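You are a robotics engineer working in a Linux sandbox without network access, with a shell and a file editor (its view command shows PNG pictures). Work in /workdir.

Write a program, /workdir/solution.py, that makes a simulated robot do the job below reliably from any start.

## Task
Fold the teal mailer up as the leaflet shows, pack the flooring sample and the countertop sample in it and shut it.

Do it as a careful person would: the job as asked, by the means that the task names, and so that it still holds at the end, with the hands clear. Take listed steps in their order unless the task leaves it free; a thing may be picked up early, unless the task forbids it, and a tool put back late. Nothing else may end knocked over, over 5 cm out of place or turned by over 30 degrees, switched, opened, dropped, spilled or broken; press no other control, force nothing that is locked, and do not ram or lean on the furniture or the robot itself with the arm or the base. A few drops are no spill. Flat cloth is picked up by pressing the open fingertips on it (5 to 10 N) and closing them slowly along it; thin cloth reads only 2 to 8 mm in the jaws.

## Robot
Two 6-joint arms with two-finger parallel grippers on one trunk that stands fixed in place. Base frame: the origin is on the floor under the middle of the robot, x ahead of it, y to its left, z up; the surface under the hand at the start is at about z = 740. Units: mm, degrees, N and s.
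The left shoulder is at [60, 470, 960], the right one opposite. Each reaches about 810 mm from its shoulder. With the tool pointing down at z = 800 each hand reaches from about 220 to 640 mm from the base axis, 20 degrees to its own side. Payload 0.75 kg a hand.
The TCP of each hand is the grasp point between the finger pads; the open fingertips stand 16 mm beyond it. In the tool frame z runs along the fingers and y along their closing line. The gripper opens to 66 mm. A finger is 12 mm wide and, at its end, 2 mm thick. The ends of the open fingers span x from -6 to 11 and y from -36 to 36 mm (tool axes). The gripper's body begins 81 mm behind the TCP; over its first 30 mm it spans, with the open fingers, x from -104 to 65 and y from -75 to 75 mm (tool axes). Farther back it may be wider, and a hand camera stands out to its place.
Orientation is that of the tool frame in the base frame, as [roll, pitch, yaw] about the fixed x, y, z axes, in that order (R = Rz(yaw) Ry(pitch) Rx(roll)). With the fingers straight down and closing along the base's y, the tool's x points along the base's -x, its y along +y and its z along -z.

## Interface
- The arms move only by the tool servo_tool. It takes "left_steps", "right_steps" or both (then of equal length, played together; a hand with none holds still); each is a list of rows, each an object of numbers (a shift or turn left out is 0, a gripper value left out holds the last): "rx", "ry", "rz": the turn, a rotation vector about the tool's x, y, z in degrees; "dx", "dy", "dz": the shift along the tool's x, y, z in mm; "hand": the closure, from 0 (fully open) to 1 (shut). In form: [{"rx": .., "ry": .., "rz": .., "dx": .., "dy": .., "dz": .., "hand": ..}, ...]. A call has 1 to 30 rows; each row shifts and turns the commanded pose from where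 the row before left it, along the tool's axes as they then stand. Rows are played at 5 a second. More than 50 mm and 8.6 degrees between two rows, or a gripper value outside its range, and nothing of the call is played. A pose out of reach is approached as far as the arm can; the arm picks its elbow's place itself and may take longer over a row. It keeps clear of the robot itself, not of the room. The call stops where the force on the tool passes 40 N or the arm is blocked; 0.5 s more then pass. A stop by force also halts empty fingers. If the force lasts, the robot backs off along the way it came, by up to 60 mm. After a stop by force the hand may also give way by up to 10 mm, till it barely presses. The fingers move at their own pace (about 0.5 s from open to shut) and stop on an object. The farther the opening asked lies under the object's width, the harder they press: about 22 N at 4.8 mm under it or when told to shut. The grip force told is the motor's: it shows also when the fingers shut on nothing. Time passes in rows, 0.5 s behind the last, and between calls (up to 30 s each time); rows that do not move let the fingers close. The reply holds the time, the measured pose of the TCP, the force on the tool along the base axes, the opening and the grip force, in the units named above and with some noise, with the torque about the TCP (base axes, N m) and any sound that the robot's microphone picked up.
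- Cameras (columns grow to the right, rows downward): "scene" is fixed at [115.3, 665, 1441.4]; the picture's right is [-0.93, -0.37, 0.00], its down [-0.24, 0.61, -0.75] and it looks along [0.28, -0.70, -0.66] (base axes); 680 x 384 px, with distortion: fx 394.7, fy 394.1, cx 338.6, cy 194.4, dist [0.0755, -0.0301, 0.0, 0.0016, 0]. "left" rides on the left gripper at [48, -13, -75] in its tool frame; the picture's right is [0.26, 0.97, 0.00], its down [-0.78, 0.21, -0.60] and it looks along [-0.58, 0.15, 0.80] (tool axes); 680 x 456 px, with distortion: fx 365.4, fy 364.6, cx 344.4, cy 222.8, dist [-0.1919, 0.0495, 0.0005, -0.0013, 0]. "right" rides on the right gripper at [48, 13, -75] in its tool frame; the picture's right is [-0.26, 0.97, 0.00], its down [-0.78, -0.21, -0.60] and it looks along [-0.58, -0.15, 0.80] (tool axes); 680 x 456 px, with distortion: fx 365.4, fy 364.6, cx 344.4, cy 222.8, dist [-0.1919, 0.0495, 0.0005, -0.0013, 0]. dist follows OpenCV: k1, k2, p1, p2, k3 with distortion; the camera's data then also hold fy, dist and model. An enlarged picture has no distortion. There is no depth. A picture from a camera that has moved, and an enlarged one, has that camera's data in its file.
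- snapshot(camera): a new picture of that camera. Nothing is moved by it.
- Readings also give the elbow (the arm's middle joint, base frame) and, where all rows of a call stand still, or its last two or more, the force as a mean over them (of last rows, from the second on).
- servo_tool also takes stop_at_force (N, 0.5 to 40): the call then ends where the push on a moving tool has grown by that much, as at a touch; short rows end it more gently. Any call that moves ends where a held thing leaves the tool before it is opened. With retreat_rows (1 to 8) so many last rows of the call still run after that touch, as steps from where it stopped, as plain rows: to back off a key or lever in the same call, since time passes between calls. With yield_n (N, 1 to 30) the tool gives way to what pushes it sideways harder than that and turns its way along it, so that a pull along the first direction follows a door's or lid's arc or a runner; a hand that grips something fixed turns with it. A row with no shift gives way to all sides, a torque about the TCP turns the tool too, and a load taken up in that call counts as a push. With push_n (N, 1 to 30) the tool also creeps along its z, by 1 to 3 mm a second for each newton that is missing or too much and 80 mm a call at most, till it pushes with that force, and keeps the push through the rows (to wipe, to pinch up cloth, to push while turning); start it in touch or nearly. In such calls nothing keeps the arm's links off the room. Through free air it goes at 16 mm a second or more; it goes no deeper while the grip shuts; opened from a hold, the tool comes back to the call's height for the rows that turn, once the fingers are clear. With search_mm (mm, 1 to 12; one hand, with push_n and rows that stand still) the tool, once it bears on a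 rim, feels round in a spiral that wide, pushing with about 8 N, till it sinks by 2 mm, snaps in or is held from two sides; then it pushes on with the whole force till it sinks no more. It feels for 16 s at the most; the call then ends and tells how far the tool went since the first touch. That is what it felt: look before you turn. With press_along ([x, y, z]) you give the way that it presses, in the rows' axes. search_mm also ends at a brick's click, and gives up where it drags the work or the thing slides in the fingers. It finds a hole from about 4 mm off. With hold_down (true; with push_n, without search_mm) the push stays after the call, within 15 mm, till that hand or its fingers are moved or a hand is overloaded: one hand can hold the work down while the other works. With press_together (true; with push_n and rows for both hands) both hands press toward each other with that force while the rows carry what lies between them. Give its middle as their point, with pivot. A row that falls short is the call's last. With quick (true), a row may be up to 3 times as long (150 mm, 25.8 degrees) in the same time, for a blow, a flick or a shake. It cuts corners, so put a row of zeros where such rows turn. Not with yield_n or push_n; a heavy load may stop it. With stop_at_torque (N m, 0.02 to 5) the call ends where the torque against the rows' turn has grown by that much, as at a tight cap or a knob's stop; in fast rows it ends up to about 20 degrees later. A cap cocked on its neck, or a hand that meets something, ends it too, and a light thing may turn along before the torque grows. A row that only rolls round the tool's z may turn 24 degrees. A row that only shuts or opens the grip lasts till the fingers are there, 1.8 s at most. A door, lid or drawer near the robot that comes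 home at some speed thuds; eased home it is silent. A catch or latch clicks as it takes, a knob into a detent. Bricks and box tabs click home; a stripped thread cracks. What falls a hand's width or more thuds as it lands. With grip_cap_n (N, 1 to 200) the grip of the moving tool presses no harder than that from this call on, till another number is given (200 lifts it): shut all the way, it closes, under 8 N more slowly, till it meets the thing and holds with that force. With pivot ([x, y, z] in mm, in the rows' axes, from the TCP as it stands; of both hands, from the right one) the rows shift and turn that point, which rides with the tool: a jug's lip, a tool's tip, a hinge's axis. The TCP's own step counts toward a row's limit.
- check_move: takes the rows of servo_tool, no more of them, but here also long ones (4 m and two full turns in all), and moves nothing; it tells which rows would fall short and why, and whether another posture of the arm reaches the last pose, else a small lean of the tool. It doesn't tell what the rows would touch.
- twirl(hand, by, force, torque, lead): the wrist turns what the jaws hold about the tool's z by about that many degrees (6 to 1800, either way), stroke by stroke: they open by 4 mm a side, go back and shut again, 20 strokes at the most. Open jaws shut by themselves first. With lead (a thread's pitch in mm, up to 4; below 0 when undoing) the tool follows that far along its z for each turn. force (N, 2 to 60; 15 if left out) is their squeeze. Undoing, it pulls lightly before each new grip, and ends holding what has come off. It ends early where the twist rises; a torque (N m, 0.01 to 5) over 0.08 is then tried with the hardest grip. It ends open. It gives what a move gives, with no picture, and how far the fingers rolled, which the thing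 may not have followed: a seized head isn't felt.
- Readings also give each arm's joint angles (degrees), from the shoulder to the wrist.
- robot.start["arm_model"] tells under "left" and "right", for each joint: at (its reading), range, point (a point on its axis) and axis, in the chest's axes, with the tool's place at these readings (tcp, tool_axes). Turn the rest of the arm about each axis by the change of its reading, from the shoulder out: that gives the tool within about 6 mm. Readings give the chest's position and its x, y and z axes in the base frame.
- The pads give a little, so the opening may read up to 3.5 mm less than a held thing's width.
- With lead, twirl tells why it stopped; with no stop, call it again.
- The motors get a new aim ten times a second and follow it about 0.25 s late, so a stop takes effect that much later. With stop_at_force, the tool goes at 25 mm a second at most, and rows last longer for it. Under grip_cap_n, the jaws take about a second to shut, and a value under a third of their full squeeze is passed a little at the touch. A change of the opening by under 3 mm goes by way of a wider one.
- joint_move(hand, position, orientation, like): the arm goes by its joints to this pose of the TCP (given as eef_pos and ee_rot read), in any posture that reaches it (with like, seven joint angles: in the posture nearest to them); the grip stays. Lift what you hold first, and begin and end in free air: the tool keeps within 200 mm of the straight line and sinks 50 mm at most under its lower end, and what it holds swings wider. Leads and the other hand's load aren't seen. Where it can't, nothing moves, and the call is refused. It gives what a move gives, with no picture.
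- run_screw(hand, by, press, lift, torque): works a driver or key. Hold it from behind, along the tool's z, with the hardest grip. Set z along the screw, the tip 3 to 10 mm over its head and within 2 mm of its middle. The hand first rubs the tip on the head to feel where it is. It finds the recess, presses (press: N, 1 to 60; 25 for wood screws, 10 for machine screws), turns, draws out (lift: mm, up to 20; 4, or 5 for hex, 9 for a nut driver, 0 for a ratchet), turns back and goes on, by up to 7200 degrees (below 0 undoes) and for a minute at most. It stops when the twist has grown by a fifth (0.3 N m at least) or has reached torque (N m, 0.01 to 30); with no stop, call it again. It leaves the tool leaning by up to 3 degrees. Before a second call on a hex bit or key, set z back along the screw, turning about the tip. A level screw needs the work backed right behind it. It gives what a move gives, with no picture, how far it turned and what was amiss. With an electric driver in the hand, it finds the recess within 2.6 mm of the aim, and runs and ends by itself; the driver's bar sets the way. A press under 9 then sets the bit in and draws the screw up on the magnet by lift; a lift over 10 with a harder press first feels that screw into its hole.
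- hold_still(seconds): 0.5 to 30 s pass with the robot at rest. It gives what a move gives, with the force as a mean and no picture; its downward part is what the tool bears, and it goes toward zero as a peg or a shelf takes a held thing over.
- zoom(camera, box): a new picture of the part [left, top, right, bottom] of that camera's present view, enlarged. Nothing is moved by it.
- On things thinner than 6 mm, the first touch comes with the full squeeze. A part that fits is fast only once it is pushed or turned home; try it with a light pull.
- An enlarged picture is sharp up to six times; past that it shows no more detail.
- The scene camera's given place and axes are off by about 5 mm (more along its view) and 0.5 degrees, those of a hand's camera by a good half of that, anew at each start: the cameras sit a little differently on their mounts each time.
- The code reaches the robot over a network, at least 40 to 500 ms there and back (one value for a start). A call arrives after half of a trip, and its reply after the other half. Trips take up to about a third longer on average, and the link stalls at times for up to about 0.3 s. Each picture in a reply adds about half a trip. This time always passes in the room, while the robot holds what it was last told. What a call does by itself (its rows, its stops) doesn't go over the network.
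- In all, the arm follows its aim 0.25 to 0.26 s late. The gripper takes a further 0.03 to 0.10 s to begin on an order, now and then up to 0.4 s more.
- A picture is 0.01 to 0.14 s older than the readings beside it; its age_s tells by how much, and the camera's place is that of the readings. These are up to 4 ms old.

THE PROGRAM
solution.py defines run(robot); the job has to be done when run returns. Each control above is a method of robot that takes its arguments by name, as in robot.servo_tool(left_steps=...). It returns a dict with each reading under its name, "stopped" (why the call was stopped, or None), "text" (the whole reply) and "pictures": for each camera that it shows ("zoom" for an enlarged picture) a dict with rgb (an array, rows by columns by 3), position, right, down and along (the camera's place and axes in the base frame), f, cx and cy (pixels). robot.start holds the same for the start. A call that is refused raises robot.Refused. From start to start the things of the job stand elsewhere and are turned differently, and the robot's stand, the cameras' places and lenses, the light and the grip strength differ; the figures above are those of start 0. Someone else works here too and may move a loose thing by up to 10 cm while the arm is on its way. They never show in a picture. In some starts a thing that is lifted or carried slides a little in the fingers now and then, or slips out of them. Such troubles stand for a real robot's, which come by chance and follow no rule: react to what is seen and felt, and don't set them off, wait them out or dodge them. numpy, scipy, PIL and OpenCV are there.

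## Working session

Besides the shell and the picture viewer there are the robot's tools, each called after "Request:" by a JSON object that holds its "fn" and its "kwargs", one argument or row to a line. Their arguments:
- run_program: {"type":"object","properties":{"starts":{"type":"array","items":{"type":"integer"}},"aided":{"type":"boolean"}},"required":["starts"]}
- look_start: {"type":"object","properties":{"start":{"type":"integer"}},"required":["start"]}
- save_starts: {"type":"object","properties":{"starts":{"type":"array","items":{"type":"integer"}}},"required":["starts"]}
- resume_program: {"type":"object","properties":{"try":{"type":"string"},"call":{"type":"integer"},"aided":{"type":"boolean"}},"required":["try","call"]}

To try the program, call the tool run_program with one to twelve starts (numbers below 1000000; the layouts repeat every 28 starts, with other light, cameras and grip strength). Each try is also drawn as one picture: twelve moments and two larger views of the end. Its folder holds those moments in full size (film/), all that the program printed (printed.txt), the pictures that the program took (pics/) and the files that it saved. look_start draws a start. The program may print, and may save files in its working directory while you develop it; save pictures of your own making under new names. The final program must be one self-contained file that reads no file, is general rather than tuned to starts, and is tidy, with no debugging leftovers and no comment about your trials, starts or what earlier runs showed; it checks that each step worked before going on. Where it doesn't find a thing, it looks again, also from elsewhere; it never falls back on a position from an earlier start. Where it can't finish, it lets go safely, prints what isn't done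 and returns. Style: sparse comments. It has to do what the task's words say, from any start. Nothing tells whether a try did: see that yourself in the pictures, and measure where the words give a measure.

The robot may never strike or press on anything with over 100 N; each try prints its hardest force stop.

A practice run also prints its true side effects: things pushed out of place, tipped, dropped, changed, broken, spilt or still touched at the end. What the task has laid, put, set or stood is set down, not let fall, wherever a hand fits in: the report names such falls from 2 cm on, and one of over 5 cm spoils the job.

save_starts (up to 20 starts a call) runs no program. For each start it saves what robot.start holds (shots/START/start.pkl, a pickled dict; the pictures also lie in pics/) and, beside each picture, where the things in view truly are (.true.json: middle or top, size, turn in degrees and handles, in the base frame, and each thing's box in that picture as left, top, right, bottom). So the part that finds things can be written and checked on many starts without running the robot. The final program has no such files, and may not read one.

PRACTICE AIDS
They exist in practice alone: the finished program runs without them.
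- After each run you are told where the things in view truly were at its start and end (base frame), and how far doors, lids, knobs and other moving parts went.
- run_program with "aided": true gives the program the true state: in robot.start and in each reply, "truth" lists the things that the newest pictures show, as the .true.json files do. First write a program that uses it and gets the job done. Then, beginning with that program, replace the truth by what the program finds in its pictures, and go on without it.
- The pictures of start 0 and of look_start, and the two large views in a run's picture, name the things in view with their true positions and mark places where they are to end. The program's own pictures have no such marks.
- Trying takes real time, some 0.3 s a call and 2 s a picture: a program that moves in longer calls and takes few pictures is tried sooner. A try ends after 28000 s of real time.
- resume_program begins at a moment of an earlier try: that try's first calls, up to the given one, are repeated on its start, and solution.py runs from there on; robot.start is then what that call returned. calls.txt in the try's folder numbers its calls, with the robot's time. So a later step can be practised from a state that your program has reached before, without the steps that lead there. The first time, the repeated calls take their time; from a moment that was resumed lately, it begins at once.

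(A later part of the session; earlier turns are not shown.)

Request:
{"fn": "run_program", "kwargs": {
  "starts": [0,1,2,4,10,17,22,25],
  "aided": true
}}

```text
start 0: the program ran to its end; ended at 660 s after 373 calls; force stops 0; side effects: none; picture: runs/079_start0/film.png
truly, at the start (base frame, mm): teal mailer middle [348.0, -41.0, 741.0], turned -113.0 degrees; flooring sample middle [344.0, -343.0, 748.0], turned 141.0 degrees; teal mailer inside top [351.0, -43.0, 743.0], turned -113.0 degrees; countertop sample middle [401.0, 323.0, 748.0], turned -73.0 degrees; teal mailer left front ear middle [313.0, 99.0, 741.0], turned to -0.0 degrees (shut 90.0, open 0.0); teal mailer left outer wall middle [398.0, 74.0, 741.0], turned to -0.0 degrees (shut 90.0, open 0.0); teal mailer left wall top middle [412.0, 107.0, 741.0], turned to 0.0 degrees (shut 90.0, open 0.0); teal mailer right lid wing middle [468.0, -209.0, 741.0], turned to 0.0 degrees (shut 90.0, open 0.0); teal mailer left inner wall middle [426.0, 140.0, 741.0], turned to 0.0 degrees (shut 90.0, open 0.0); teal mailer right back ear middle [382.0, -182.0, 741.0], turned to 0.0 degrees (shut 90.0, open 0.0); teal mailer front wall middle [266.0, -6.0, 741.0], turned to 0.0 degrees (shut 90.0, open 0.0); teal mailer left back ear middle [474.0, 29.0, 741.0], turned to 0.0 degrees (shut 90.0, open 0.0); teal mailer right outer wall middle [298.0, -157.0, 741.0], turned to -0.0 degrees (shut 90.0, open 0.0); teal mailer lid middle [510.0, -112.0, 741.0], turned to -0.0 degrees (shut 90.0, open 0.0); teal mailer back wall middle [430.0, -77.0, 741.0], turned to -0.0 degrees (shut 90.0, open 0.0); teal mailer tuck flap middle [586.0, -145.0, 741.0], turned to -0.0 degrees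 (shut 90.0, open 0.0)
truly, at the end (base frame, mm): teal mailer middle [308.0, -23.0, 741.0], turned -88.0 degrees; flooring sample middle [344.0, -343.0, 748.0], turned 141.0 degrees; teal mailer inside top [312.0, -23.0, 743.0], turned -88.0 degrees; countertop sample middle [401.0, 306.0, 748.0], turned -1.0 degrees; teal mailer right inner wall middle [313.0, -220.0, 742.0], turned to -0.0 degrees (shut 90.0, open 0.0); teal mailer right wall top middle [312.0, -185.0, 742.0], turned to 0.2 degrees (shut 90.0, open 0.0); teal mailer left inner wall middle [302.0, 174.0, 742.0], turned to -0.2 degrees (shut 90.0, open 0.0); teal mailer right outer wall middle [311.0, -149.0, 742.0], turned to 0.0 degrees (shut 90.0, open 0.0); teal mailer left wall top middle [303.0, 138.0, 742.0], turned to 0.1 degrees (shut 90.0, open 0.0); teal mailer right back ear middle [398.0, -105.0, 766.0], turned to 102.7 degrees (shut 90.0, open 0.0); teal mailer left outer wall middle [304.0, 103.0, 742.0], turned to 0.0 degrees (shut 90.0, open 0.0); teal mailer right front ear middle [223.0, -141.0, 742.0], turned to 0.0 degrees (shut 90.0, open 0.0); teal mailer left back ear middle [392.0, 74.0, 766.0], turned to 79.0 degrees (shut 90.0, open 0.0); teal mailer left front ear middle [217.0, 89.0, 742.0], turned to 0.1 degrees (shut 90.0, open 0.0); model bed middle [260.0, 465.0, 753.0], turned -90.0 degrees; teal mailer right lid wing middle [487.0, -124.0, 742.0], turned to 0.1 degrees (shut 90.0, open 0.0)
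truly, parts that move: teal mailer left front ear turns from 90 (shut) to 0 (open) degrees: -0 at the start, -0 to 0.1 on the way, 0.1 at the end; teal mailer left outer wall turns from 90 (shut) to 0 (open) degrees: -0 at the start, -0.1 to 0.1 on the way, 0 at the end; teal mailer left wall top turns from 90 (shut) to 0 (open) degrees: 0 at the start, 0 to 1.2 on the way, 0.1 at the end; teal mailer right lid wing turns from 90 (shut) to 0 (open) degrees: 0 at the start, 0 to 0.1 on the way, 0.1 at the end; teal mailer left inner wall turns from 90 (shut) to 0 (open) degrees: 0 at the start, -0.2 to 0 on the way, -0.2 at the end; teal mailer right back ear turns from 90 (shut) to 0 (open) degrees: 0 at the start, 0 to 172 on the way, 102.7 at the end; teal mailer front wall turns from 90 (shut) to 0 (open) degrees: 0 at the start, 0 to 0.3 on the way, 0.3 at the end; teal mailer left back ear turns from 90 (shut) to 0 (open) degrees: 0 at the start, 0 to 133 on the way, 79 at the end
FAILED left back ear could not fold the left back ear
real 831 t 656

start 1: the program ran to its end; ended at 457 s after 292 calls; force stops 0; side effects: none; picture: runs/079_start1/film.png
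truly, at the start (base frame, mm): teal mailer middle [296.0, 4.0, 741.0], turned -89.0 degrees; flooring sample middle [421.0, -326.0, 748.0], turned 71.0 degrees; teal mailer inside top [300.0, 4.0, 743.0], turned -89.0 degrees; countertop sample middle [317.0, 360.0, 748.0], turned 180.0 degrees; teal mailer left back ear middle [383.0, 120.0, 741.0], turned to 0.0 degrees (shut 90.0, open 0.0); teal mailer left wall top middle [295.0, 166.0, 741.0], turned to 0.0 degrees (shut 90.0, open 0.0); teal mailer left lid wing middle [472.0, 111.0, 741.0], turned to 0.0 degrees (shut 90.0, open 0.0); teal mailer left outer wall middle [295.0, 130.0, 741.0], turned to -0.0 degrees (shut 90.0, open 0.0); teal mailer left inner wall middle [295.0, 201.0, 741.0], turned to 0.0 degrees (shut 90.0, open 0.0); teal mailer back wall middle [386.0, 5.0, 741.0], turned to -0.0 degrees (shut 90.0, open 0.0); teal mailer right outer wall middle [297.0, -122.0, 741.0], turned to -0.0 degrees (shut 90.0, open 0.0); teal mailer right wall top middle [298.0, -158.0, 741.0], turned to 0.0 degrees (shut 90.0, open 0.0); teal mailer right back ear middle [385.0, -110.0, 741.0], turned to 0.0 degrees (shut 90.0, open 0.0); teal mailer lid middle [473.0, 5.0, 741.0], turned to -0.0 degrees (shut 90.0, open 0.0); teal mailer right inner wall middle [298.0, -193.0, 741.0], turned to 0.0 degrees (shut 90.0, open 0.0); teal mailer right front ear middle [210.0, -112.0, 741.0], turned to -0.0 degrees (shut 90.0, open 0.0)
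truly, at the end (base frame, mm): teal mailer middle [315.0, -17.0, 741.0], turned -87.0 degrees; flooring sample middle [429.0, -313.0, 748.0], turned 0.0 degrees; teal mailer inside top [319.0, -17.0, 743.0], turned -87.0 degrees; countertop sample middle [317.0, 360.0, 748.0], turned 180.0 degrees; teal mailer right inner wall middle [325.0, -214.0, 742.0], turned to 0.0 degrees (shut 90.0, open 0.0); teal mailer left inner wall middle [306.0, 180.0, 742.0], turned to -0.1 degrees (shut 90.0, open 0.0); teal mailer right wall top middle [323.0, -179.0, 742.0], turned to 0.0 degrees (shut 90.0, open 0.0); teal mailer left wall top middle [307.0, 145.0, 742.0], turned to 0.0 degrees (shut 90.0, open 0.0); teal mailer right outer wall middle [322.0, -143.0, 742.0], turned to 0.0 degrees (shut 90.0, open 0.0); teal mailer left outer wall middle [309.0, 109.0, 742.0], turned to 0.0 degrees (shut 90.0, open 0.0); teal mailer right front ear middle [233.0, -136.0, 742.0], turned to 0.3 degrees (shut 90.0, open 0.0); teal mailer left back ear middle [398.0, 83.0, 766.0], turned to 76.0 degrees (shut 90.0, open 0.0); teal mailer right back ear middle [407.0, -97.0, 766.0], turned to 102.5 degrees (shut 90.0, open 0.0); teal mailer left front ear middle [222.0, 94.0, 742.0], turned to 0.5 degrees (shut 90.0, open 0.0); teal mailer left lid wing middle [486.0, 98.0, 742.0], turned to 0.3 degrees (shut 90.0, open 0.0); teal mailer right lid wing middle [497.0, -114.0, 742.0], turned to 0.2 degrees (shut 90.0, open 0.0)
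truly, parts that move: teal mailer left back ear turns from 90 (shut) to 0 (open) degrees: 0 at the start, 0 to 129.5 on the way, 76 at the end; teal mailer left wall top turns from 90 (shut) to 0 (open) degrees: 0 at the start, 0 to 0 on the way, 0 at the end; teal mailer left lid wing turns from 90 (shut) to 0 (open) degrees: 0 at the start, 0 to 0.3 on the way, 0.3 at the end; teal mailer left outer wall turns from 90 (shut) to 0 (open) degrees: -0 at the start, -0 to 0.1 on the way, 0 at the end; teal mailer left inner wall turns from 90 (shut) to 0 (open) degrees: 0 at the start, -0.1 to 0 on the way, -0.1 at the end; teal mailer back wall turns from 90 (shut) to 0 (open) degrees: -0 at the start, -0 to 0.1 on the way, 0 at the end; teal mailer right outer wall turns from 90 (shut) to 0 (open) degrees: -0 at the start, -0 to -0 on the way, 0 at the end; teal mailer right wall top turns from 90 (shut) to 0 (open) degrees: 0 at the start, 0 to 0 on the way, 0 at the end
FAILED left back ear could not fold the left back ear
real 611 t 454

start 2: the program ran to its end; ended at 1376 s after 723 calls; force stops 1, the hardest at 40 N; side effects: none; picture: runs/079_start2/film.png
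truly, at the start (base frame, mm): teal mailer middle [341.0, -97.0, 741.0], turned -91.0 degrees; flooring sample middle [419.0, -410.0, 748.0], turned 38.0 degrees; teal mailer inside top [345.0, -97.0, 743.0], turned -91.0 degrees; countertop sample middle [379.0, 246.0, 748.0], turned -151.0 degrees; teal mailer left inner wall middle [343.0, 100.0, 741.0], turned to 0.0 degrees (shut 90.0, open 0.0); teal mailer left wall top middle [342.0, 65.0, 741.0], turned to 0.0 degrees (shut 90.0, open 0.0); teal mailer left outer wall middle [342.0, 29.0, 741.0], turned to -0.0 degrees (shut 90.0, open 0.0); teal mailer left back ear middle [430.0, 17.0, 741.0], turned to 0.0 degrees (shut 90.0, open 0.0); teal mailer left lid wing middle [518.0, 7.0, 741.0], turned to 0.0 degrees (shut 90.0, open 0.0); teal mailer right wall top middle [339.0, -259.0, 741.0], turned to 0.0 degrees (shut 90.0, open 0.0); teal mailer right outer wall middle [339.0, -223.0, 741.0], turned to -0.0 degrees (shut 90.0, open 0.0); teal mailer right inner wall middle [339.0, -294.0, 741.0], turned to 0.0 degrees (shut 90.0, open 0.0); teal mailer back wall middle [430.0, -98.0, 741.0], turned to -0.0 degrees (shut 90.0, open 0.0); teal mailer front wall middle [252.0, -96.0, 741.0], turned to 0.0 degrees (shut 90.0, open 0.0); teal mailer right back ear middle [427.0, -213.0, 741.0], turned to 0.0 degrees (shut 90.0, open 0.0); teal mailer right front ear middle [252.0, -211.0, 741.0], turned to -0.0 degrees (shut 90.0, open 0.0)
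truly, at the end (base frame, mm): teal mailer middle [378.0, -13.0, 741.0], turned -107.0 degrees; flooring sample middle [380.0, -9.0, 751.0], turned -105.0 degrees; teal mailer inside top [382.0, -14.0, 743.0], turned -107.0 degrees; countertop sample middle [380.0, -8.0, 767.0], turned -106.0 degrees; teal mailer right lid wing middle [393.0, -127.0, 862.0], turned to 15.0 degrees (shut 90.0, open 0.0); teal mailer right wall top middle [351.0, -99.0, 807.0], turned to 80.4 degrees (shut 90.0, open 0.0); teal mailer right outer wall middle [350.0, -102.0, 774.0], turned to 89.7 degrees (shut 90.0, open 0.0); teal mailer right inner wall middle [352.0, -95.0, 776.0], turned to 98.9 degrees (shut 90.0, open 0.0); teal mailer left wall top middle [404.0, 74.0, 807.0], turned to 80.1 degrees (shut 90.0, open 0.0); teal mailer left front ear middle [375.0, 82.0, 772.0], turned to 89.5 degrees (shut 90.0, open 0.0); teal mailer left lid wing middle [461.0, 73.0, 862.0], turned to 0.1 degrees (shut 90.0, open 0.0); teal mailer left outer wall middle [405.0, 77.0, 774.0], turned to 89.7 degrees (shut 90.0, open 0.0); teal mailer tuck flap middle [411.0, -23.0, 939.0], turned to 37.6 degrees (shut 90.0, open 0.0); model bed middle [260.0, 415.0, 753.0], turned -90.0 degrees; teal mailer left inner wall middle [403.0, 70.0, 776.0], turned to 99.2 degrees (shut 90.0, open 0.0); model steps middle [345.0, 435.0, 748.0], turned -90.0 degrees
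truly, parts that move: teal mailer left inner wall turns from 90 (shut) to 0 (open) degrees: 0 at the start, 0 to 109.5 on the way, 99.2 at the end; teal mailer left wall top turns from 90 (shut) to 0 (open) degrees: 0 at the start, -0.1 to 93.6 on the way, 80.1 at the end; teal mailer left outer wall turns from 90 (shut) to 0 (open) degrees: -0 at the start, -0.2 to 91.5 on the way, 89.7 at the end; teal mailer left back ear turns from 90 (shut) to 0 (open) degrees: 0 at the start, 0 to 172 on the way, 89.5 at the end; teal mailer left lid wing turns from 90 (shut) to 0 (open) degrees: 0 at the start, 0 to 0.2 on the way, 0.1 at the end; teal mailer right wall top turns from 90 (shut) to 0 (open) degrees: 0 at the start, -0.2 to 95.2 on the way, 80.4 at the end; teal mailer right outer wall turns from 90 (shut) to 0 (open) degrees: -0 at the start, -0.1 to 90.9 on the way, 89.7 at the end; teal mailer right inner wall turns from 90 (shut) to 0 (open) degrees: 0 at the start, -0.1 to 110 on the way, 98.9 at the end
FAILED right wing could not fold the right wing
real 1528 t 1376

start 4: the program ran to its end; ended at 1440 s after 691 calls; force stops 1, the hardest at 40 N; side effects: none; picture: runs/079_start4/film.png
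truly, at the start (base frame, mm): teal mailer middle [339.0, 38.0, 741.0], turned -89.0 degrees; flooring sample middle [428.0, -337.0, 748.0], turned 99.0 degrees; teal mailer inside top [343.0, 38.0, 743.0], turned -89.0 degrees; countertop sample middle [332.0, 350.0, 748.0], turned 54.0 degrees; teal mailer left back ear middle [425.0, 155.0, 741.0], turned to 0.0 degrees (shut 90.0, open 0.0); teal mailer left wall top middle [337.0, 200.0, 741.0], turned to 0.0 degrees (shut 90.0, open 0.0); teal mailer left inner wall middle [336.0, 235.0, 741.0], turned to 0.0 degrees (shut 90.0, open 0.0); teal mailer left outer wall middle [337.0, 164.0, 741.0], turned to -0.0 degrees (shut 90.0, open 0.0); teal mailer left lid wing middle [514.0, 147.0, 741.0], turned to 0.0 degrees (shut 90.0, open 0.0); teal mailer right wall top middle [341.0, -124.0, 741.0], turned to 0.0 degrees (shut 90.0, open 0.0); teal mailer back wall middle [428.0, 40.0, 741.0], turned to -0.0 degrees (shut 90.0, open 0.0); teal mailer right outer wall middle [341.0, -88.0, 741.0], turned to -0.0 degrees (shut 90.0, open 0.0); teal mailer right inner wall middle [342.0, -159.0, 741.0], turned to 0.0 degrees (shut 90.0, open 0.0); teal mailer left front ear middle [250.0, 152.0, 741.0], turned to -0.0 degrees (shut 90.0, open 0.0); teal mailer lid middle [515.0, 41.0, 741.0], turned to -0.0 degrees (shut 90.0, open 0.0); teal mailer right front ear middle [253.0, -78.0, 741.0], turned to -0.0 degrees (shut 90.0, open 0.0)
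truly, at the end (base frame, mm): teal mailer middle [349.0, -5.0, 741.0], turned -88.0 degrees; countertop sample middle [350.0, 1.0, 767.0], turned 91.0 degrees; teal mailer right wall top middle [352.0, -95.0, 806.0], turned to 90.8 degrees (shut 90.0, open 0.0); teal mailer right lid wing middle [356.0, -83.0, 821.0], turned to 100.3 degrees (shut 90.0, open 0.0); teal mailer left wall top middle [347.0, 85.0, 806.0], turned to 90.8 degrees (shut 90.0, open 0.0); teal mailer left lid wing middle [352.0, 73.0, 821.0], turned to 100.4 degrees (shut 90.0, open 0.0); teal mailer right outer wall middle [352.0, -99.0, 774.0], turned to 89.6 degrees (shut 90.0, open 0.0); teal mailer right front ear middle [320.0, -96.0, 773.0], turned to 89.5 degrees (shut 90.0, open 0.0); teal mailer right inner wall middle [352.0, -92.0, 774.0], turned to 88.5 degrees (shut 90.0, open 0.0); teal mailer left outer wall middle [346.0, 88.0, 774.0], turned to 89.6 degrees (shut 90.0, open 0.0); teal mailer left front ear middle [315.0, 84.0, 773.0], turned to 89.6 degrees (shut 90.0, open 0.0); teal mailer right back ear middle [387.0, -94.0, 775.0], turned to 89.6 degrees (shut 90.0, open 0.0); teal mailer left inner wall middle [347.0, 81.0, 774.0], turned to 88.5 degrees (shut 90.0, open 0.0); teal mailer left back ear middle [381.0, 86.0, 775.0], turned to 89.7 degrees (shut 90.0, open 0.0); teal mailer tuck flap middle [296.0, -7.0, 872.0], turned to 40.1 degrees (shut 90.0, open 0.0); teal mailer lid middle [369.0, -5.0, 840.0], turned to 58.1 degrees (shut 90.0, open 0.0)
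truly, parts that move: teal mailer left back ear turns from 90 (shut) to 0 (open) degrees: 0 at the start, 0 to 172 on the way, 89.7 at the end; teal mailer left wall top turns from 90 (shut) to 0 (open) degrees: 0 at the start, -0.3 to 93.6 on the way, 90.8 at the end; teal mailer left inner wall turns from 90 (shut) to 0 (open) degrees: 0 at the start, 0 to 109.7 on the way, 88.5 at the end; teal mailer left outer wall turns from 90 (shut) to 0 (open) degrees: -0 at the start, -0.2 to 90.7 on the way, 89.6 at the end; teal mailer left lid wing turns from 90 (shut) to 0 (open) degrees: 0 at the start, 0 to 172 on the way, 100.4 at the end; teal mailer right wall top turns from 90 (shut) to 0 (open) degrees: 0 at the start, -0.3 to 98.1 on the way, 90.8 at the end; teal mailer back wall turns from 90 (shut) to 0 (open) degrees: -0 at the start, -0.5 to 92.4 on the way, 84.3 at the end; teal mailer right outer wall turns from 90 (shut) to 0 (open) degrees: -0 at the start, -0.2 to 90.7 on the way, 89.6 at the end
FAILED shutting the lid could not shut the lid
real 1561 t 1439

start 10: the program ran to its end; ended at 1813 s after 973 calls; force stops 1, the hardest at 40 N; side effects: none; picture: runs/079_start10/film.png
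truly, at the start (base frame, mm): teal mailer middle [366.0, -87.0, 741.0], turned -110.0 degrees; flooring sample middle [309.0, -405.0, 748.0], turned 111.0 degrees; teal mailer inside top [370.0, -89.0, 743.0], turned -110.0 degrees; countertop sample middle [348.0, 295.0, 748.0], turned 149.0 degrees; teal mailer left front ear middle [322.0, 50.0, 741.0], turned to -0.0 degrees (shut 90.0, open 0.0); teal mailer left wall top middle [420.0, 65.0, 741.0], turned to 0.0 degrees (shut 90.0, open 0.0); teal mailer left outer wall middle [408.0, 31.0, 741.0], turned to -0.0 degrees (shut 90.0, open 0.0); teal mailer left inner wall middle [432.0, 98.0, 741.0], turned to 0.0 degrees (shut 90.0, open 0.0); teal mailer front wall middle [283.0, -58.0, 741.0], turned to 0.0 degrees (shut 90.0, open 0.0); teal mailer left back ear middle [487.0, -8.0, 741.0], turned to 0.0 degrees (shut 90.0, open 0.0); teal mailer back wall middle [450.0, -117.0, 741.0], turned to -0.0 degrees (shut 90.0, open 0.0); teal mailer right back ear middle [410.0, -225.0, 741.0], turned to 0.0 degrees (shut 90.0, open 0.0); teal mailer right inner wall middle [300.0, -273.0, 741.0], turned to 0.0 degrees (shut 90.0, open 0.0); teal mailer right wall top middle [312.0, -240.0, 741.0], turned to 0.0 degrees (shut 90.0, open 0.0); teal mailer left lid wing middle [568.0, -47.0, 741.0], turned to 0.0 degrees (shut 90.0, open 0.0); teal mailer right lid wing middle [497.0, -246.0, 741.0], turned to 0.0 degrees (shut 90.0, open 0.0)
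truly, at the end (base frame, mm): teal mailer middle [402.0, -11.0, 741.0], turned -105.0 degrees; flooring sample middle [394.0, -15.0, 751.0], turned 76.0 degrees; teal mailer inside top [406.0, -12.0, 743.0], turned -105.0 degrees; countertop sample middle [394.0, -10.0, 767.0], turned -105.0 degrees; teal mailer right lid wing middle [422.0, -125.0, 862.0], turned to 18.2 degrees (shut 90.0, open 0.0); teal mailer right wall top middle [379.0, -99.0, 807.0], turned to 79.6 degrees (shut 90.0, open 0.0); teal mailer right outer wall middle [378.0, -102.0, 774.0], turned to 89.7 degrees (shut 90.0, open 0.0); teal mailer right inner wall middle [380.0, -95.0, 776.0], turned to 99.7 degrees (shut 90.0, open 0.0); model bed middle [310.0, 415.0, 753.0], turned -90.0 degrees; teal mailer left wall top middle [424.0, 76.0, 807.0], turned to 80.4 degrees (shut 90.0, open 0.0); teal mailer left front ear middle [395.0, 84.0, 772.0], turned to 89.5 degrees (shut 90.0, open 0.0); teal mailer left lid wing middle [482.0, 77.0, 862.0], turned to 0.2 degrees (shut 90.0, open 0.0); teal mailer left outer wall middle [425.0, 79.0, 774.0], turned to 89.7 degrees (shut 90.0, open 0.0); teal mailer left inner wall middle [423.0, 72.0, 776.0], turned to 98.8 degrees (shut 90.0, open 0.0); model steps middle [395.0, 435.0, 748.0], turned -90.0 degrees; teal mailer tuck flap middle [437.0, -21.0, 937.0], turned to 44.3 degrees (shut 90.0, open 0.0)
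truly, parts that move: teal mailer left front ear turns from 90 (shut) to 0 (open) degrees: -0 at the start, -27.2 to 172 on the way, 89.5 at the end; teal mailer left wall top turns from 90 (shut) to 0 (open) degrees: 0 at the start, -0.3 to 88 on the way, 80.4 at the end; teal mailer left outer wall turns from 90 (shut) to 0 (open) degrees: -0 at the start, -0.1 to 91.9 on the way, 89.7 at the end; teal mailer left inner wall turns from 90 (shut) to 0 (open) degrees: 0 at the start, -0.1 to 110.4 on the way, 98.8 at the end; teal mailer front wall turns from 90 (shut) to 0 (open) degrees: 0 at the start, 0 to 146.3 on the way, 91.2 at the end; teal mailer left back ear turns from 90 (shut) to 0 (open) degrees: 0 at the start, 0 to 172 on the way, 89.5 at the end; teal mailer back wall turns from 90 (shut) to 0 (open) degrees: -0 at the start, -0.6 to 92.5 on the way, 91.2 at the end; teal mailer right back ear turns from 90 (shut) to 0 (open) degrees: 0 at the start, 0 to 172 on the way, 89.5 at the end
FAILED right wing could not fold the right wing
real 1983 t 1812

start 17: the program ran to its end; ended at 784 s after 398 calls; force stops 0; side effects: none; picture: runs/079_start17/film.png
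truly, at the start (base frame, mm): teal mailer middle [357.0, -156.0, 741.0], turned -59.0 degrees; flooring sample middle [280.0, -412.0, 748.0], turned 41.0 degrees; teal mailer inside top [360.0, -154.0, 743.0], turned -59.0 degrees; countertop sample middle [367.0, 248.0, 748.0], turned -45.0 degrees; teal mailer right front ear middle [341.0, -300.0, 741.0], turned to -0.0 degrees (shut 90.0, open 0.0); teal mailer right wall top middle [441.0, -295.0, 741.0], turned to 0.0 degrees (shut 90.0, open 0.0); teal mailer right outer wall middle [422.0, -264.0, 741.0], turned to -0.0 degrees (shut 90.0, open 0.0); teal mailer right inner wall middle [459.0, -325.0, 741.0], turned to 0.0 degrees (shut 90.0, open 0.0); teal mailer front wall middle [281.0, -202.0, 741.0], turned to 0.0 degrees (shut 90.0, open 0.0); teal mailer right back ear middle [491.0, -209.0, 741.0], turned to 0.0 degrees (shut 90.0, open 0.0); teal mailer left wall top middle [273.0, -18.0, 741.0], turned to 0.0 degrees (shut 90.0, open 0.0); teal mailer left inner wall middle [254.0, 12.0, 741.0], turned to 0.0 degrees (shut 90.0, open 0.0); teal mailer left outer wall middle [291.0, -49.0, 741.0], turned to -0.0 degrees (shut 90.0, open 0.0); teal mailer left back ear middle [372.0, -13.0, 741.0], turned to 0.0 degrees (shut 90.0, open 0.0); teal mailer back wall middle [433.0, -110.0, 741.0], turned to -0.0 degrees (shut 90.0, open 0.0); teal mailer left front ear middle [222.0, -104.0, 741.0], turned to -0.0 degrees (shut 90.0, open 0.0)
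truly, at the end (base frame, mm): teal mailer middle [310.0, -7.0, 742.0], turned -91.0 degrees; flooring sample middle [280.0, -412.0, 748.0], turned 41.0 degrees; teal mailer inside top [314.0, -7.0, 743.0], turned -91.0 degrees; countertop sample middle [367.0, 307.0, 748.0], turned -1.0 degrees; teal mailer right inner wall middle [308.0, -204.0, 742.0], turned to -0.1 degrees (shut 90.0, open 0.0); teal mailer left inner wall middle [312.0, 190.0, 742.0], turned to -0.1 degrees (shut 90.0, open 0.0); teal mailer right wall top middle [308.0, -168.0, 742.0], turned to 0.1 degrees (shut 90.0, open 0.0); teal mailer left wall top middle [311.0, 155.0, 742.0], turned to 0.0 degrees (shut 90.0, open 0.0); model bed middle [260.0, 365.0, 753.0], turned -90.0 degrees; model steps middle [345.0, 385.0, 748.0], turned -90.0 degrees; teal mailer right outer wall middle [309.0, -133.0, 742.0], turned to -0.0 degrees (shut 90.0, open 0.0); teal mailer left outer wall middle [311.0, 119.0, 742.0], turned to 0.1 degrees (shut 90.0, open 0.0); teal mailer right back ear middle [397.0, -96.0, 767.0], turned to 92.0 degrees (shut 90.0, open 0.0); teal mailer left back ear middle [398.0, 88.0, 766.0], turned to 77.9 degrees (shut 90.0, open 0.0); teal mailer right front ear middle [221.0, -121.0, 742.0], turned to 0.0 degrees (shut 90.0, open 0.0); teal mailer left front ear middle [223.0, 109.0, 742.0], turned to 0.4 degrees (shut 90.0, open 0.0)
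truly, parts that move: teal mailer right front ear turns from 90 (shut) to 0 (open) degrees: -0 at the start, -0 to -0 on the way, 0 at the end; teal mailer right wall top turns from 90 (shut) to 0 (open) degrees: 0 at the start, 0 to 0.5 on the way, 0.1 at the end; teal mailer right outer wall turns from 90 (shut) to 0 (open) degrees: -0 at the start, -0.1 to 0.1 on the way, -0 at the end; teal mailer right inner wall turns from 90 (shut) to 0 (open) degrees: 0 at the start, -0.1 to 0 on the way, -0.1 at the end; teal mailer front wall turns from 90 (shut) to 0 (open) degrees: 0 at the start, 0 to 0.3 on the way, 0.2 at the end; teal mailer right back ear turns from 90 (shut) to 0 (open) degrees: 0 at the start, 0 to 172 on the way, 92 at the end; teal mailer left wall top turns from 90 (shut) to 0 (open) degrees: 0 at the start, 0 to 0.8 on the way, 0 at the end; teal mailer left inner wall turns from 90 (shut) to 0 (open) degrees: 0 at the start, -0.1 to 0 on the way, -0.1 at the end
FAILED left back ear could not fold the left back ear
real 957 t 778

start 22: the program ran to its end; ended at 2057 s after 994 calls; force stops 1, the hardest at 43 N; side effects: none; picture: runs/079_start22/film.png
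truly, at the start (base frame, mm): teal mailer middle [387.0, -100.0, 741.0], turned -127.0 degrees; flooring sample middle [377.0, -360.0, 748.0], turned -101.0 degrees; teal mailer inside top [390.0, -102.0, 743.0], turned -127.0 degrees; countertop sample middle [365.0, 251.0, 748.0], turned 93.0 degrees; teal mailer left front ear middle [386.0, 45.0, 741.0], turned to -0.0 degrees (shut 90.0, open 0.0); teal mailer front wall middle [316.0, -47.0, 741.0], turned to 0.0 degrees (shut 90.0, open 0.0); teal mailer left outer wall middle [463.0, 1.0, 741.0], turned to -0.0 degrees (shut 90.0, open 0.0); teal mailer right back ear middle [389.0, -244.0, 741.0], turned to 0.0 degrees (shut 90.0, open 0.0); teal mailer left wall top middle [484.0, 30.0, 741.0], turned to 0.0 degrees (shut 90.0, open 0.0); teal mailer left inner wall middle [505.0, 58.0, 741.0], turned to 0.0 degrees (shut 90.0, open 0.0); teal mailer right outer wall middle [312.0, -201.0, 741.0], turned to -0.0 degrees (shut 90.0, open 0.0); teal mailer right wall top middle [290.0, -229.0, 741.0], turned to 0.0 degrees (shut 90.0, open 0.0); teal mailer right lid wing middle [465.0, -291.0, 741.0], turned to 0.0 degrees (shut 90.0, open 0.0); teal mailer right inner wall middle [269.0, -258.0, 741.0], turned to 0.0 degrees (shut 90.0, open 0.0); teal mailer back wall middle [459.0, -153.0, 741.0], turned to -0.0 degrees (shut 90.0, open 0.0); teal mailer left back ear middle [526.0, -60.0, 741.0], turned to 0.0 degrees (shut 90.0, open 0.0)
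truly, at the end (base frame, mm): teal mailer middle [358.0, -9.0, 741.0], turned -92.0 degrees; flooring sample middle [355.0, -11.0, 751.0], turned 88.0 degrees; countertop sample middle [359.0, -5.0, 767.0], turned -92.0 degrees; teal mailer right wall top middle [355.0, -99.0, 806.0], turned to 90.6 degrees (shut 90.0, open 0.0); teal mailer right lid wing middle [360.0, -87.0, 821.0], turned to 100.2 degrees (shut 90.0, open 0.0); teal mailer left wall top middle [361.0, 81.0, 806.0], turned to 91.3 degrees (shut 90.0, open 0.0); teal mailer left lid wing middle [365.0, 68.0, 821.0], turned to 100.4 degrees (shut 90.0, open 0.0); teal mailer right outer wall middle [355.0, -103.0, 774.0], turned to 89.6 degrees (shut 90.0, open 0.0); teal mailer right front ear middle [323.0, -98.0, 773.0], turned to 89.5 degrees (shut 90.0, open 0.0); teal mailer right inner wall middle [355.0, -95.0, 774.0], turned to 88.8 degrees (shut 90.0, open 0.0); teal mailer right back ear middle [389.0, -100.0, 775.0], turned to 89.5 degrees (shut 90.0, open 0.0); teal mailer left front ear middle [329.0, 82.0, 773.0], turned to 89.5 degrees (shut 90.0, open 0.0); teal mailer left outer wall middle [361.0, 84.0, 774.0], turned to 89.6 degrees (shut 90.0, open 0.0); teal mailer left inner wall middle [361.0, 77.0, 774.0], turned to 88.1 degrees (shut 90.0, open 0.0); teal mailer left back ear middle [395.0, 80.0, 775.0], turned to 89.5 degrees (shut 90.0, open 0.0); model bed middle [260.0, 415.0, 753.0], turned -90.0 degrees
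truly, parts that move: teal mailer left front ear turns from 90 (shut) to 0 (open) degrees: -0 at the start, -52.9 to 172 on the way, 89.5 at the end; teal mailer front wall turns from 90 (shut) to 0 (open) degrees: 0 at the start, 0 to 152.7 on the way, 89.7 at the end; teal mailer left outer wall turns from 90 (shut) to 0 (open) degrees: -0 at the start, -0.1 to 90.7 on the way, 89.6 at the end; teal mailer right back ear turns from 90 (shut) to 0 (open) degrees: 0 at the start, 0 to 172 on the way, 89.5 at the end; teal mailer left wall top turns from 90 (shut) to 0 (open) degrees: 0 at the start, -0.4 to 93.4 on the way, 91.3 at the end; teal mailer left inner wall turns from 90 (shut) to 0 (open) degrees: 0 at the start, -0.2 to 103.4 on the way, 88.1 at the end; teal mailer right outer wall turns from 90 (shut) to 0 (open) degrees: -0 at the start, -0.1 to 90.7 on the way, 89.6 at the end; teal mailer right wall top turns from 90 (shut) to 0 (open) degrees: 0 at the start, -0.2 to 98.8 on the way, 90.6 at the end
FAILED shutting the lid could not shut the lid
real 2030 t 2056

start 25: the program ran to its end; ended at 1481 s after 772 calls; force stops 1, the hardest at 40 N; side effects: none; picture: runs/079_start25/film.png
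truly, at the start (base frame, mm): teal mailer middle [277.0, 22.0, 741.0], turned -91.0 degrees; flooring sample middle [361.0, -307.0, 748.0], turned 111.0 degrees; teal mailer inside top [281.0, 22.0, 743.0], turned -91.0 degrees; countertop sample middle [229.0, 374.0, 748.0], turned 131.0 degrees; teal mailer left back ear middle [367.0, 136.0, 741.0], turned to 0.0 degrees (shut 90.0, open 0.0); teal mailer left wall top middle [280.0, 184.0, 741.0], turned to 0.0 degrees (shut 90.0, open 0.0); teal mailer left inner wall middle [281.0, 219.0, 741.0], turned to 0.0 degrees (shut 90.0, open 0.0); teal mailer left outer wall middle [279.0, 148.0, 741.0], turned to -0.0 degrees (shut 90.0, open 0.0); teal mailer left lid wing middle [456.0, 125.0, 741.0], turned to 0.0 degrees (shut 90.0, open 0.0); teal mailer right back ear middle [363.0, -94.0, 741.0], turned to 0.0 degrees (shut 90.0, open 0.0); teal mailer right wall top middle [274.0, -140.0, 741.0], turned to 0.0 degrees (shut 90.0, open 0.0); teal mailer right outer wall middle [275.0, -104.0, 741.0], turned to -0.0 degrees (shut 90.0, open 0.0); teal mailer right inner wall middle [274.0, -175.0, 741.0], turned to 0.0 degrees (shut 90.0, open 0.0); teal mailer right lid wing middle [452.0, -87.0, 741.0], turned to 0.0 degrees (shut 90.0, open 0.0); teal mailer back wall middle [366.0, 21.0, 741.0], turned to -0.0 degrees (shut 90.0, open 0.0); teal mailer left front ear middle [191.0, 139.0, 741.0], turned to -0.0 degrees (shut 90.0, open 0.0)
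truly, at the end (base frame, mm): teal mailer middle [353.0, -9.0, 741.0], turned -90.0 degrees; flooring sample middle [351.0, -10.0, 751.0], turned 91.0 degrees; countertop sample middle [353.0, -2.0, 767.0], turned -90.0 degrees; teal mailer right wall top middle [353.0, -99.0, 807.0], turned to 89.7 degrees (shut 90.0, open 0.0); teal mailer right lid wing middle [358.0, -90.0, 820.0], turned to 90.3 degrees (shut 90.0, open 0.0); teal mailer left wall top middle [352.0, 82.0, 807.0], turned to 90.0 degrees (shut 90.0, open 0.0); teal mailer left lid wing middle [357.0, 69.0, 820.0], turned to 100.4 degrees (shut 90.0, open 0.0); teal mailer right front ear middle [319.0, -99.0, 775.0], turned to 89.4 degrees (shut 90.0, open 0.0); teal mailer right outer wall middle [353.0, -102.0, 774.0], turned to 89.5 degrees (shut 90.0, open 0.0); teal mailer left front ear middle [318.0, 81.0, 775.0], turned to 89.4 degrees (shut 90.0, open 0.0); teal mailer left outer wall middle [352.0, 85.0, 774.0], turned to 89.5 degrees (shut 90.0, open 0.0); teal mailer right inner wall middle [353.0, -95.0, 775.0], turned to 89.6 degrees (shut 90.0, open 0.0); teal mailer right back ear middle [388.0, -98.0, 775.0], turned to 89.4 degrees (shut 90.0, open 0.0); teal mailer left inner wall middle [352.0, 78.0, 775.0], turned to 89.4 degrees (shut 90.0, open 0.0); teal mailer left back ear middle [387.0, 82.0, 775.0], turned to 89.4 degrees (shut 90.0, open 0.0); teal mailer tuck flap middle [300.0, -9.0, 878.0], turned to 25.9 degrees (shut 90.0, open 0.0)
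truly, parts that move: teal mailer left back ear turns from 90 (shut) to 0 (open) degrees: 0 at the start, 0 to 172 on the way, 89.4 at the end; teal mailer left wall top turns from 90 (shut) to 0 (open) degrees: 0 at the start, -0.3 to 92.6 on the way, 90 at the end; teal mailer left inner wall turns from 90 (shut) to 0 (open) degrees: 0 at the start, -0.1 to 109.5 on the way, 89.4 at the end; teal mailer left outer wall turns from 90 (shut) to 0 (open) degrees: -0 at the start, -0.2 to 90.8 on the way, 89.5 at the end; teal mailer left lid wing turns from 90 (shut) to 0 (open) degrees: 0 at the start, 0 to 172 on the way, 100.4 at the end; teal mailer right back ear turns from 90 (shut) to 0 (open) degrees: 0 at the start, 0 to 172 on the way, 89.4 at the end; teal mailer right wall top turns from 90 (shut) to 0 (open) degrees: 0 at the start, -0.2 to 98 on the way, 89.7 at the end; teal mailer right outer wall turns from 90 (shut) to 0 (open) degrees: -0 at the start, -0.2 to 90.7 on the way, 89.5 at the end
FAILED shutting the lid could not shut the lid
real 1610 t 1480
```

```bash
cd /workdir; python3 dev/lg.py '079_start[01]' s | grep -v "floor\|count"; python3 dev/lg.py '079_start17' s | grep -v "floor\|count"; python3 dev/lg.py '079_start1' f 60 130
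```

```text
== 079_start0
1 t0 M?  -> [0 finding the mailer]
53 t92 M348,-41,741/-113/0  -> [1 making room]
82 t170 M348,-41,741/-113/0  -> [2 right back ear]
   142 !! the finger missed the flap fold_back_ear>fold>stands>look
   181 !! the finger missed the flap fold_back_ear>fold>stands>look
216 t395 M309,18,742/-89/0 Rbe=103 -> [3 left back ear]
   262 !! the finger missed the flap fold_back_ear>fold>stands>look
   287 !! the finger missed the flap fold_back_ear>fold>stands>look
   312 !! the finger missed the flap fold_back_ear>fold>stands>look
   337 !! the finger missed the flap fold_back_ear>fold>stands>look
   362 !! the finger missed the flap fold_back_ear>fold>stands>look
   373 !! could not fold the left back ear fold_back_ear>stands>look
== 079_start1
1 t0 M?  -> [0 finding the mailer]
53 t81 M296,4,741/-89/0  -> [1 making room]
81 t151 M296,4,741/-89/0  -> [2 right back ear]
136 t232 M299,12,742/-87/0 Rbe=103 -> [3 left back ear]
   181 !! the finger missed the flap fold_back_ear>fold>stands>look
   206 !! the finger missed the flap fold_back_ear>fold>stands>look
   231 !! the finger missed the flap fold_back_ear>fold>stands>look
   256 !! the finger missed the flap fold_back_ear>fold>stands>look
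   281 !! the finger missed the flap fold_back_ear>fold>stands>look
   292 !! could not fold the left back ear fold_back_ear>stands>look
== 079_start17
1 t0 M?  -> [0 finding the mailer]
53 t104 M357,-156,741/-59/0  -> [1 making room]
83 t186 M357,-156,741/-59/0  -> [2 right back ear]
   138 !! the finger missed the flap fold_back_ear>fold>stands>look
   178 !! the finger missed the flap fold_back_ear>fold>stands>look
213 t433 M313,22,742/-88/0 Rbe=103 -> [3 left back ear]
   273 !! the finger missed the flap fold_back_ear>fold>stands>look
   298 !! the finger missed the flap fold_back_ear>fold>stands>look
   323 !! the finger missed the flap fold_back_ear>fold>stands>look
   348 !! the finger missed the flap fold_back_ear>fold>stands>look
   387 !! the finger missed the flap fold_back_ear>fold>stands>look
   398 !! could not fold the left back ear fold_back_ear>stands>look
== 079_start1
   60 floor e_room>grasp 418,-317,71 true 421,-326,71 1 0.00
   77 count >find_sample 320,368,-1 true 317,360,180 1 0.00
   81 make_room>look 0.0,0.0,0.0 hits 416 0.98
81 t151 M296,4,741/-89/0  -> [2 right back ear]
   85 k_ear>pry>still_there>look -0.1,0.4,0.1 hits 329 0.98
   116 >press_on>still_there>look -0.4,0.4,0.5 hits 241 0.99
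   126 _back_ear>fold>stands>look 0.1,-0.1,0.8 hits 221 0.97 Rbe 140/124
```

```bash
cd /workdir; for s in 2 4 10 22 25; do python3 dev/lg.py "079_start$s" s | grep -v "floor >\|count >\|finger missed\|-> \[[01] "; done | cut -c1-170
```

```text
== 079_start2
   67 count e_room>grasp 377,247,30 true 379,246,-151 1 0.00
85 t150 M341,-97,741/-91/0  -> [2 right back ear]
151 t248 M311,12,741/-88/0 Rbe=103 -> [3 left back ear]
204 t329 M316,9,742/-91/0 Lbe=103 -> [4 front wall]
   262 fold_front>fold  stopped in row 2 (right hand): the force on the tool passed 
   264 !! an arm was stopped: stopped in row 2 (right hand): the force on the tool passed its limit  fold_front>fold>halt>sync
327 t525 M349,27,742/-53/0 f=84 Rfe=-11 Lfe=-11 Lbe=92 -> [5 right front ear]
359 t592 M318,-3,742/-90/0 Rfe=101 -> [6 left front ear]
377 t634 M319,-4,742/-90/0 Lfe=101 -> [7 prying the right side flap]
412 t680 M319,5,742/-91/0 Ri=11 -> [8 prying the left side flap]
443 t724 M321,-3,742/-91/0 Li=9 -> [9 back wall]
475 t780 M313,22,742/-76/0 b=92 Lbe=91 -> [10 leaning the lid back]
483 t803 M330,19,742/-68/0 l=-33 t=-2 Lbe=82 -> [11 right side wall]
   509 fold_right_side>fold_side>roll_side click, click 
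518 t909 M327,18,742/-68/0 b=88 Rfe=90 Rbe=90 Ro=90 Rr=81 Ri=99 -> [12 left side wall]
   567 fold_left_side>fold_side>roll_side click, click 
586 t1070 M339,2,741/-89/0 b=84 l=-31 Rr=80 Ri=100 Lfe=90 Lbe=90 Lo=90 Lr=80 Li=99 -> [13 packing the samples]
   588 floor pack>grasp 421,-406,38 true 419,-410,38 1 0.00
   611 count pack>grasp 379,305,0 true 382,305,180 1 0.00
631 t1144 M339,2,741/-89/0  -> [14 tuck flap]
646 t1182 M401,1,741/-92/0 l=3 t=45 -> [15 right wing]
   723 !! could not fold the right wing fold_wing>stands>look
== 079_start4
64 t138 M339,38,741/-89/0  -> [2 right back ear]
131 t244 M310,5,742/-88/0 Rbe=103 -> [3 left back ear]
186 t336 M315,0,742/-91/0 Lbe=103 -> [4 front wall]
   251 fold_front>fold  stopped in row 15 (left hand): the force on the tool passed 
   253 !! an arm was stopped: stopped in row 15 (left hand): the force on the tool passed its limit  fold_front>fold>halt>sync
307 t566 M336,12,741/-56/0 f=90 Rfe=-32 Lfe=-32 Lbe=92 -> [5 right front ear]
342 t641 M317,-3,742/-89/0 Rfe=101 -> [6 left front ear]
360 t686 M318,-5,742/-90/0 Lfe=101 -> [7 prying the right side flap]
393 t735 M318,5,742/-90/0 Ri=10 -> [8 prying the left side flap]
426 t785 M319,-3,742/-90/0 Li=10 -> [9 back wall]
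456 t844 M305,20,741/-75/0 b=92 Lbe=90 -> [10 leaning the lid back]
464 t868 M305,20,741/-75/0 l=-35 t=-2 -> [11 right side wall]
   489 fold_right_side>fold_side>roll_side click, click 
498 t966 M299,19,742/-77/0 b=88 Rfe=90 Rbe=90 Ro=90 Rr=93 Ri=86 Lbe=92 -> [12 left side wall]
   544 fold_left_side>fold_side>roll_side click, click 
563 t1136 M342,-2,741/-90/0 b=85 Rr=91 Ri=88 Lfe=90 Lbe=90 Lo=90 Lr=91 Li=88 -> [13 packing the samples]
   565 floor pack>grasp 427,-333,99 true 428,-337,99 1 0.00
   584 count pack>grasp 329,350,55 true 332,350,54 1 0.00
604 t1214 M340,-2,741/-90/0 l=-34 -> [14 tuck flap]
619 t1254 M341,-7,741/-90/0 l=-7 t=63 -> [15 right wing]
638 t1304 M338,-5,741/-89/0 l=-4 Rw=101 -> [16 left wing]
657 t1352 M337,-5,741/-89/0 Lw=101 -> [17 shutting the lid]
   691 !! could not shut the lid shut>done>look
== 079_start10
   64 count e_room>grasp 346,293,149 true 348,295,149 1 0.00
84 t151 M366,-87,741/-110/0  -> [2 right back ear]
254 t398 M309,-1,741/-89/0 Rbe=103 -> [3 left back ear]
   300 fold_back_ear>fold>settle  stopped in row 1 (right hand): the force on the tool passed 
   302 !! an arm was stopped: stopped in row 1 (right hand): the force on the tool passed its limit  fold_back_ear>fold>settle>halt>sync
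313 t476 M313,-11,741/-92/0 Lbe=99 -> [4 front wall]
526 t825 M349,24,742/-52/0 f=84 Rfe=-10 Lfe=-10 Lbe=90 -> [5 right front ear]
559 t894 M315,-1,742/-90/0 Rfe=101 Lbe=92 -> [6 left front ear]
577 t937 M316,-4,742/-91/0 Lfe=101 -> [7 prying the right side flap]
610 t980 M317,10,742/-91/0 Ri=10 -> [8 prying the left side flap]
641 t1026 M317,6,742/-91/0 Li=9 -> [9 back wall]
672 t1078 M308,23,742/-75/0 b=92 Lbe=89 -> [10 leaning the lid back]
680 t1101 M364,25,743/-45/1 l=-24 t=-2 Lbe=60 Lo=1 -> [11 right side wall]
   688 !! an arm was stopped: out of reach d_right_side>fold_side>lift_side>halt>sync
   698 !! an arm was stopped: out of reach d_right_side>fold_side>lift_side>halt>sync
   708 !! an arm was stopped: out of reach d_right_side>fold_side>lift_side>halt>sync
   711 !! an arm was stopped: out of reach _side>fold_side>withdraw>release>halt>sync
   745 fold_right_side>fold_side>roll_side click, click 
754 t1278 M353,19,742/-50/0 b=84 Rfe=90 Rbe=90 Ro=90 Rr=80 Ri=99 Lbe=65 -> [12 left side wall]
   804 fold_left_side>fold_side>roll_side>settle click, click 
821 t1463 M339,1,741/-90/0 b=83 Rr=79 Lfe=90 Lbe=90 Lo=90 Lr=81 Li=98 -> [13 packing the samples]
   823 floor pack>grasp 311,-404,111 true 309,-405,111 1 0.00
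   848 count pack>grasp 351,309,-0 true 353,311,179 1 0.00
868 t1539 M339,1,741/-90/0  -> [14 tuck flap]
896 t1619 M420,-4,741/-91/0 l=2 t=56 -> [15 right wing]
   973 !! could not fold the right wing fold_wing>stands>look
== 079_start22
   64 count e_room>grasp 365,255,92 true 365,251,93 1 0.00
   73 !! the countertop sample is not in the fingers make_room>park>set_down
   83 count e_room>grasp 366,280,131 true 366,277,131 1 0.00
102 t209 M387,-100,741/-127/0  -> [2 right back ear]
   111 fold_back_ear>bring>slide>drag  stopped in row 7 (right hand): the force on the tool passed 
   113 !! an arm was stopped: stopped in row 7 (right hand): the force on the tool passed its limit  fold_back_ear>bring>slide>drag>halt>sync
206 t391 M314,7,741/-89/0 Rbe=103 -> [3 left back ear]
256 t480 M317,-3,741/-91/0 Lbe=103 -> [4 front wall]
584 t1109 M337,8,742/-55/0 f=88 Rfe=-25 Rbe=102 Lfe=-25 Lbe=91 -> [5 right front ear]
617 t1183 M317,-7,742/-89/0 Rfe=101 -> [6 left front ear]
635 t1231 M315,-7,742/-91/0 Lfe=101 -> [7 prying the right side flap]
670 t1285 M315,7,742/-92/0 Ri=11 -> [8 prying the left side flap]
711 t1346 M315,0,742/-91/0 Li=10 -> [9 back wall]
741 t1407 M305,20,742/-74/1 b=92 Lbe=88 -> [10 leaning the lid back]
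749 t1431 M309,22,742/-71/0 l=-34 t=-2 Lbe=86 -> [11 right side wall]
   775 fold_right_side>fold_side>roll_side click, click 
784 t1536 M304,20,741/-73/0 b=87 Rfe=90 Rbe=90 Ro=90 Rr=93 Ri=86 Lbe=87 -> [12 left side wall]
   824 fold_left_side>fold_side>roll_side click, click 
843 t1682 M341,-3,741/-90/0 b=85 l=-33 Rr=91 Ri=88 Lfe=90 Lbe=90 Lo=90 Lr=92 Li=87 -> [13 packing the samples]
   845 floor pack>grasp 373,-355,78 true 377,-360,-101 1 0.00
   868 count pack>grasp 373,306,-0 true 371,303,180 1 0.00
888 t1771 M341,-3,741/-90/0  -> [14 tuck flap]
903 t1812 M353,-3,741/-90/0 f=87 l=-0 t=59 -> [15 right wing]
941 t1915 M351,-5,741/-93/0 f=90 t=48 Rw=101 -> [16 left wing]
960 t1967 M346,-8,741/-92/0 l=-3 Lw=101 -> [17 shutting the lid]
   994 !! could not shut the lid shut>done>look
== 079_start25
   60 floor e_room>grasp 361,-298,111 true 361,-307,111 1 0.00
98 t178 M277,22,741/-91/0  -> [2 right back ear]
166 t282 M309,-1,742/-88/0 Rbe=103 Lr=1 -> [3 left back ear]
249 t408 M315,-17,741/-90/0 Lbe=103 -> [4 front wall]
   304 fold_front>fold  stopped in row 8 (right hand): the force on the tool passed 
   306 !! an arm was stopped: stopped in row 8 (right hand): the force on the tool passed its limit  fold_front>fold>halt>sync
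371 t614 M340,18,742/-53/0 f=87 Rfe=-13 Lfe=-13 Lbe=91 -> [5 right front ear]
403 t686 M318,-8,742/-88/0 Rfe=101 Lbe=92 -> [6 left front ear]
421 t730 M318,-10,742/-89/0 Lfe=101 -> [7 prying the right side flap]
454 t777 M319,-5,742/-89/0 Ri=10 -> [8 prying the left side flap]
488 t827 M319,-12,742/-88/0 Li=10 -> [9 back wall]
520 t882 M305,18,741/-75/0 b=92 Lbe=91 -> [10 leaning the lid back]
528 t906 M305,18,741/-75/0 l=-34 t=-2 -> [11 right side wall]
   556 fold_right_side>fold_side>roll_side click, click 
565 t1004 M298,20,741/-78/0 f=90 b=87 Rfe=90 Rbe=90 Ro=90 Rr=91 Ri=88 Lbe=93 -> [12 left side wall]
   613 fold_left_side>fold_side>roll_side click, click 
632 t1169 M342,-5,741/-90/0 b=84 Rr=90 Ri=90 Lfe=90 Lbe=90 Lo=90 Lr=90 Li=89 -> [13 packing the samples]
   634 floor pack>grasp 360,-304,-0 true 361,-313,180 1 0.00
   653 count pack>grasp 230,380,131 true 229,374,131 1 0.00
   668 count pack>grasp 301,305,2 true 300,300,-178 1 0.00
688 t1262 M342,-5,741/-90/0  -> [14 tuck flap]
703 t1302 M343,-7,741/-90/0 l=-8 t=64 -> [15 right wing]
722 t1352 M345,-6,741/-89/0 Rw=93 -> [16 left wing]
740 t1398 M344,-7,741/-89/0 Rw=90 Lw=101 -> [17 shutting the lid]
   772 !! could not shut the lid shut>done>look
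```

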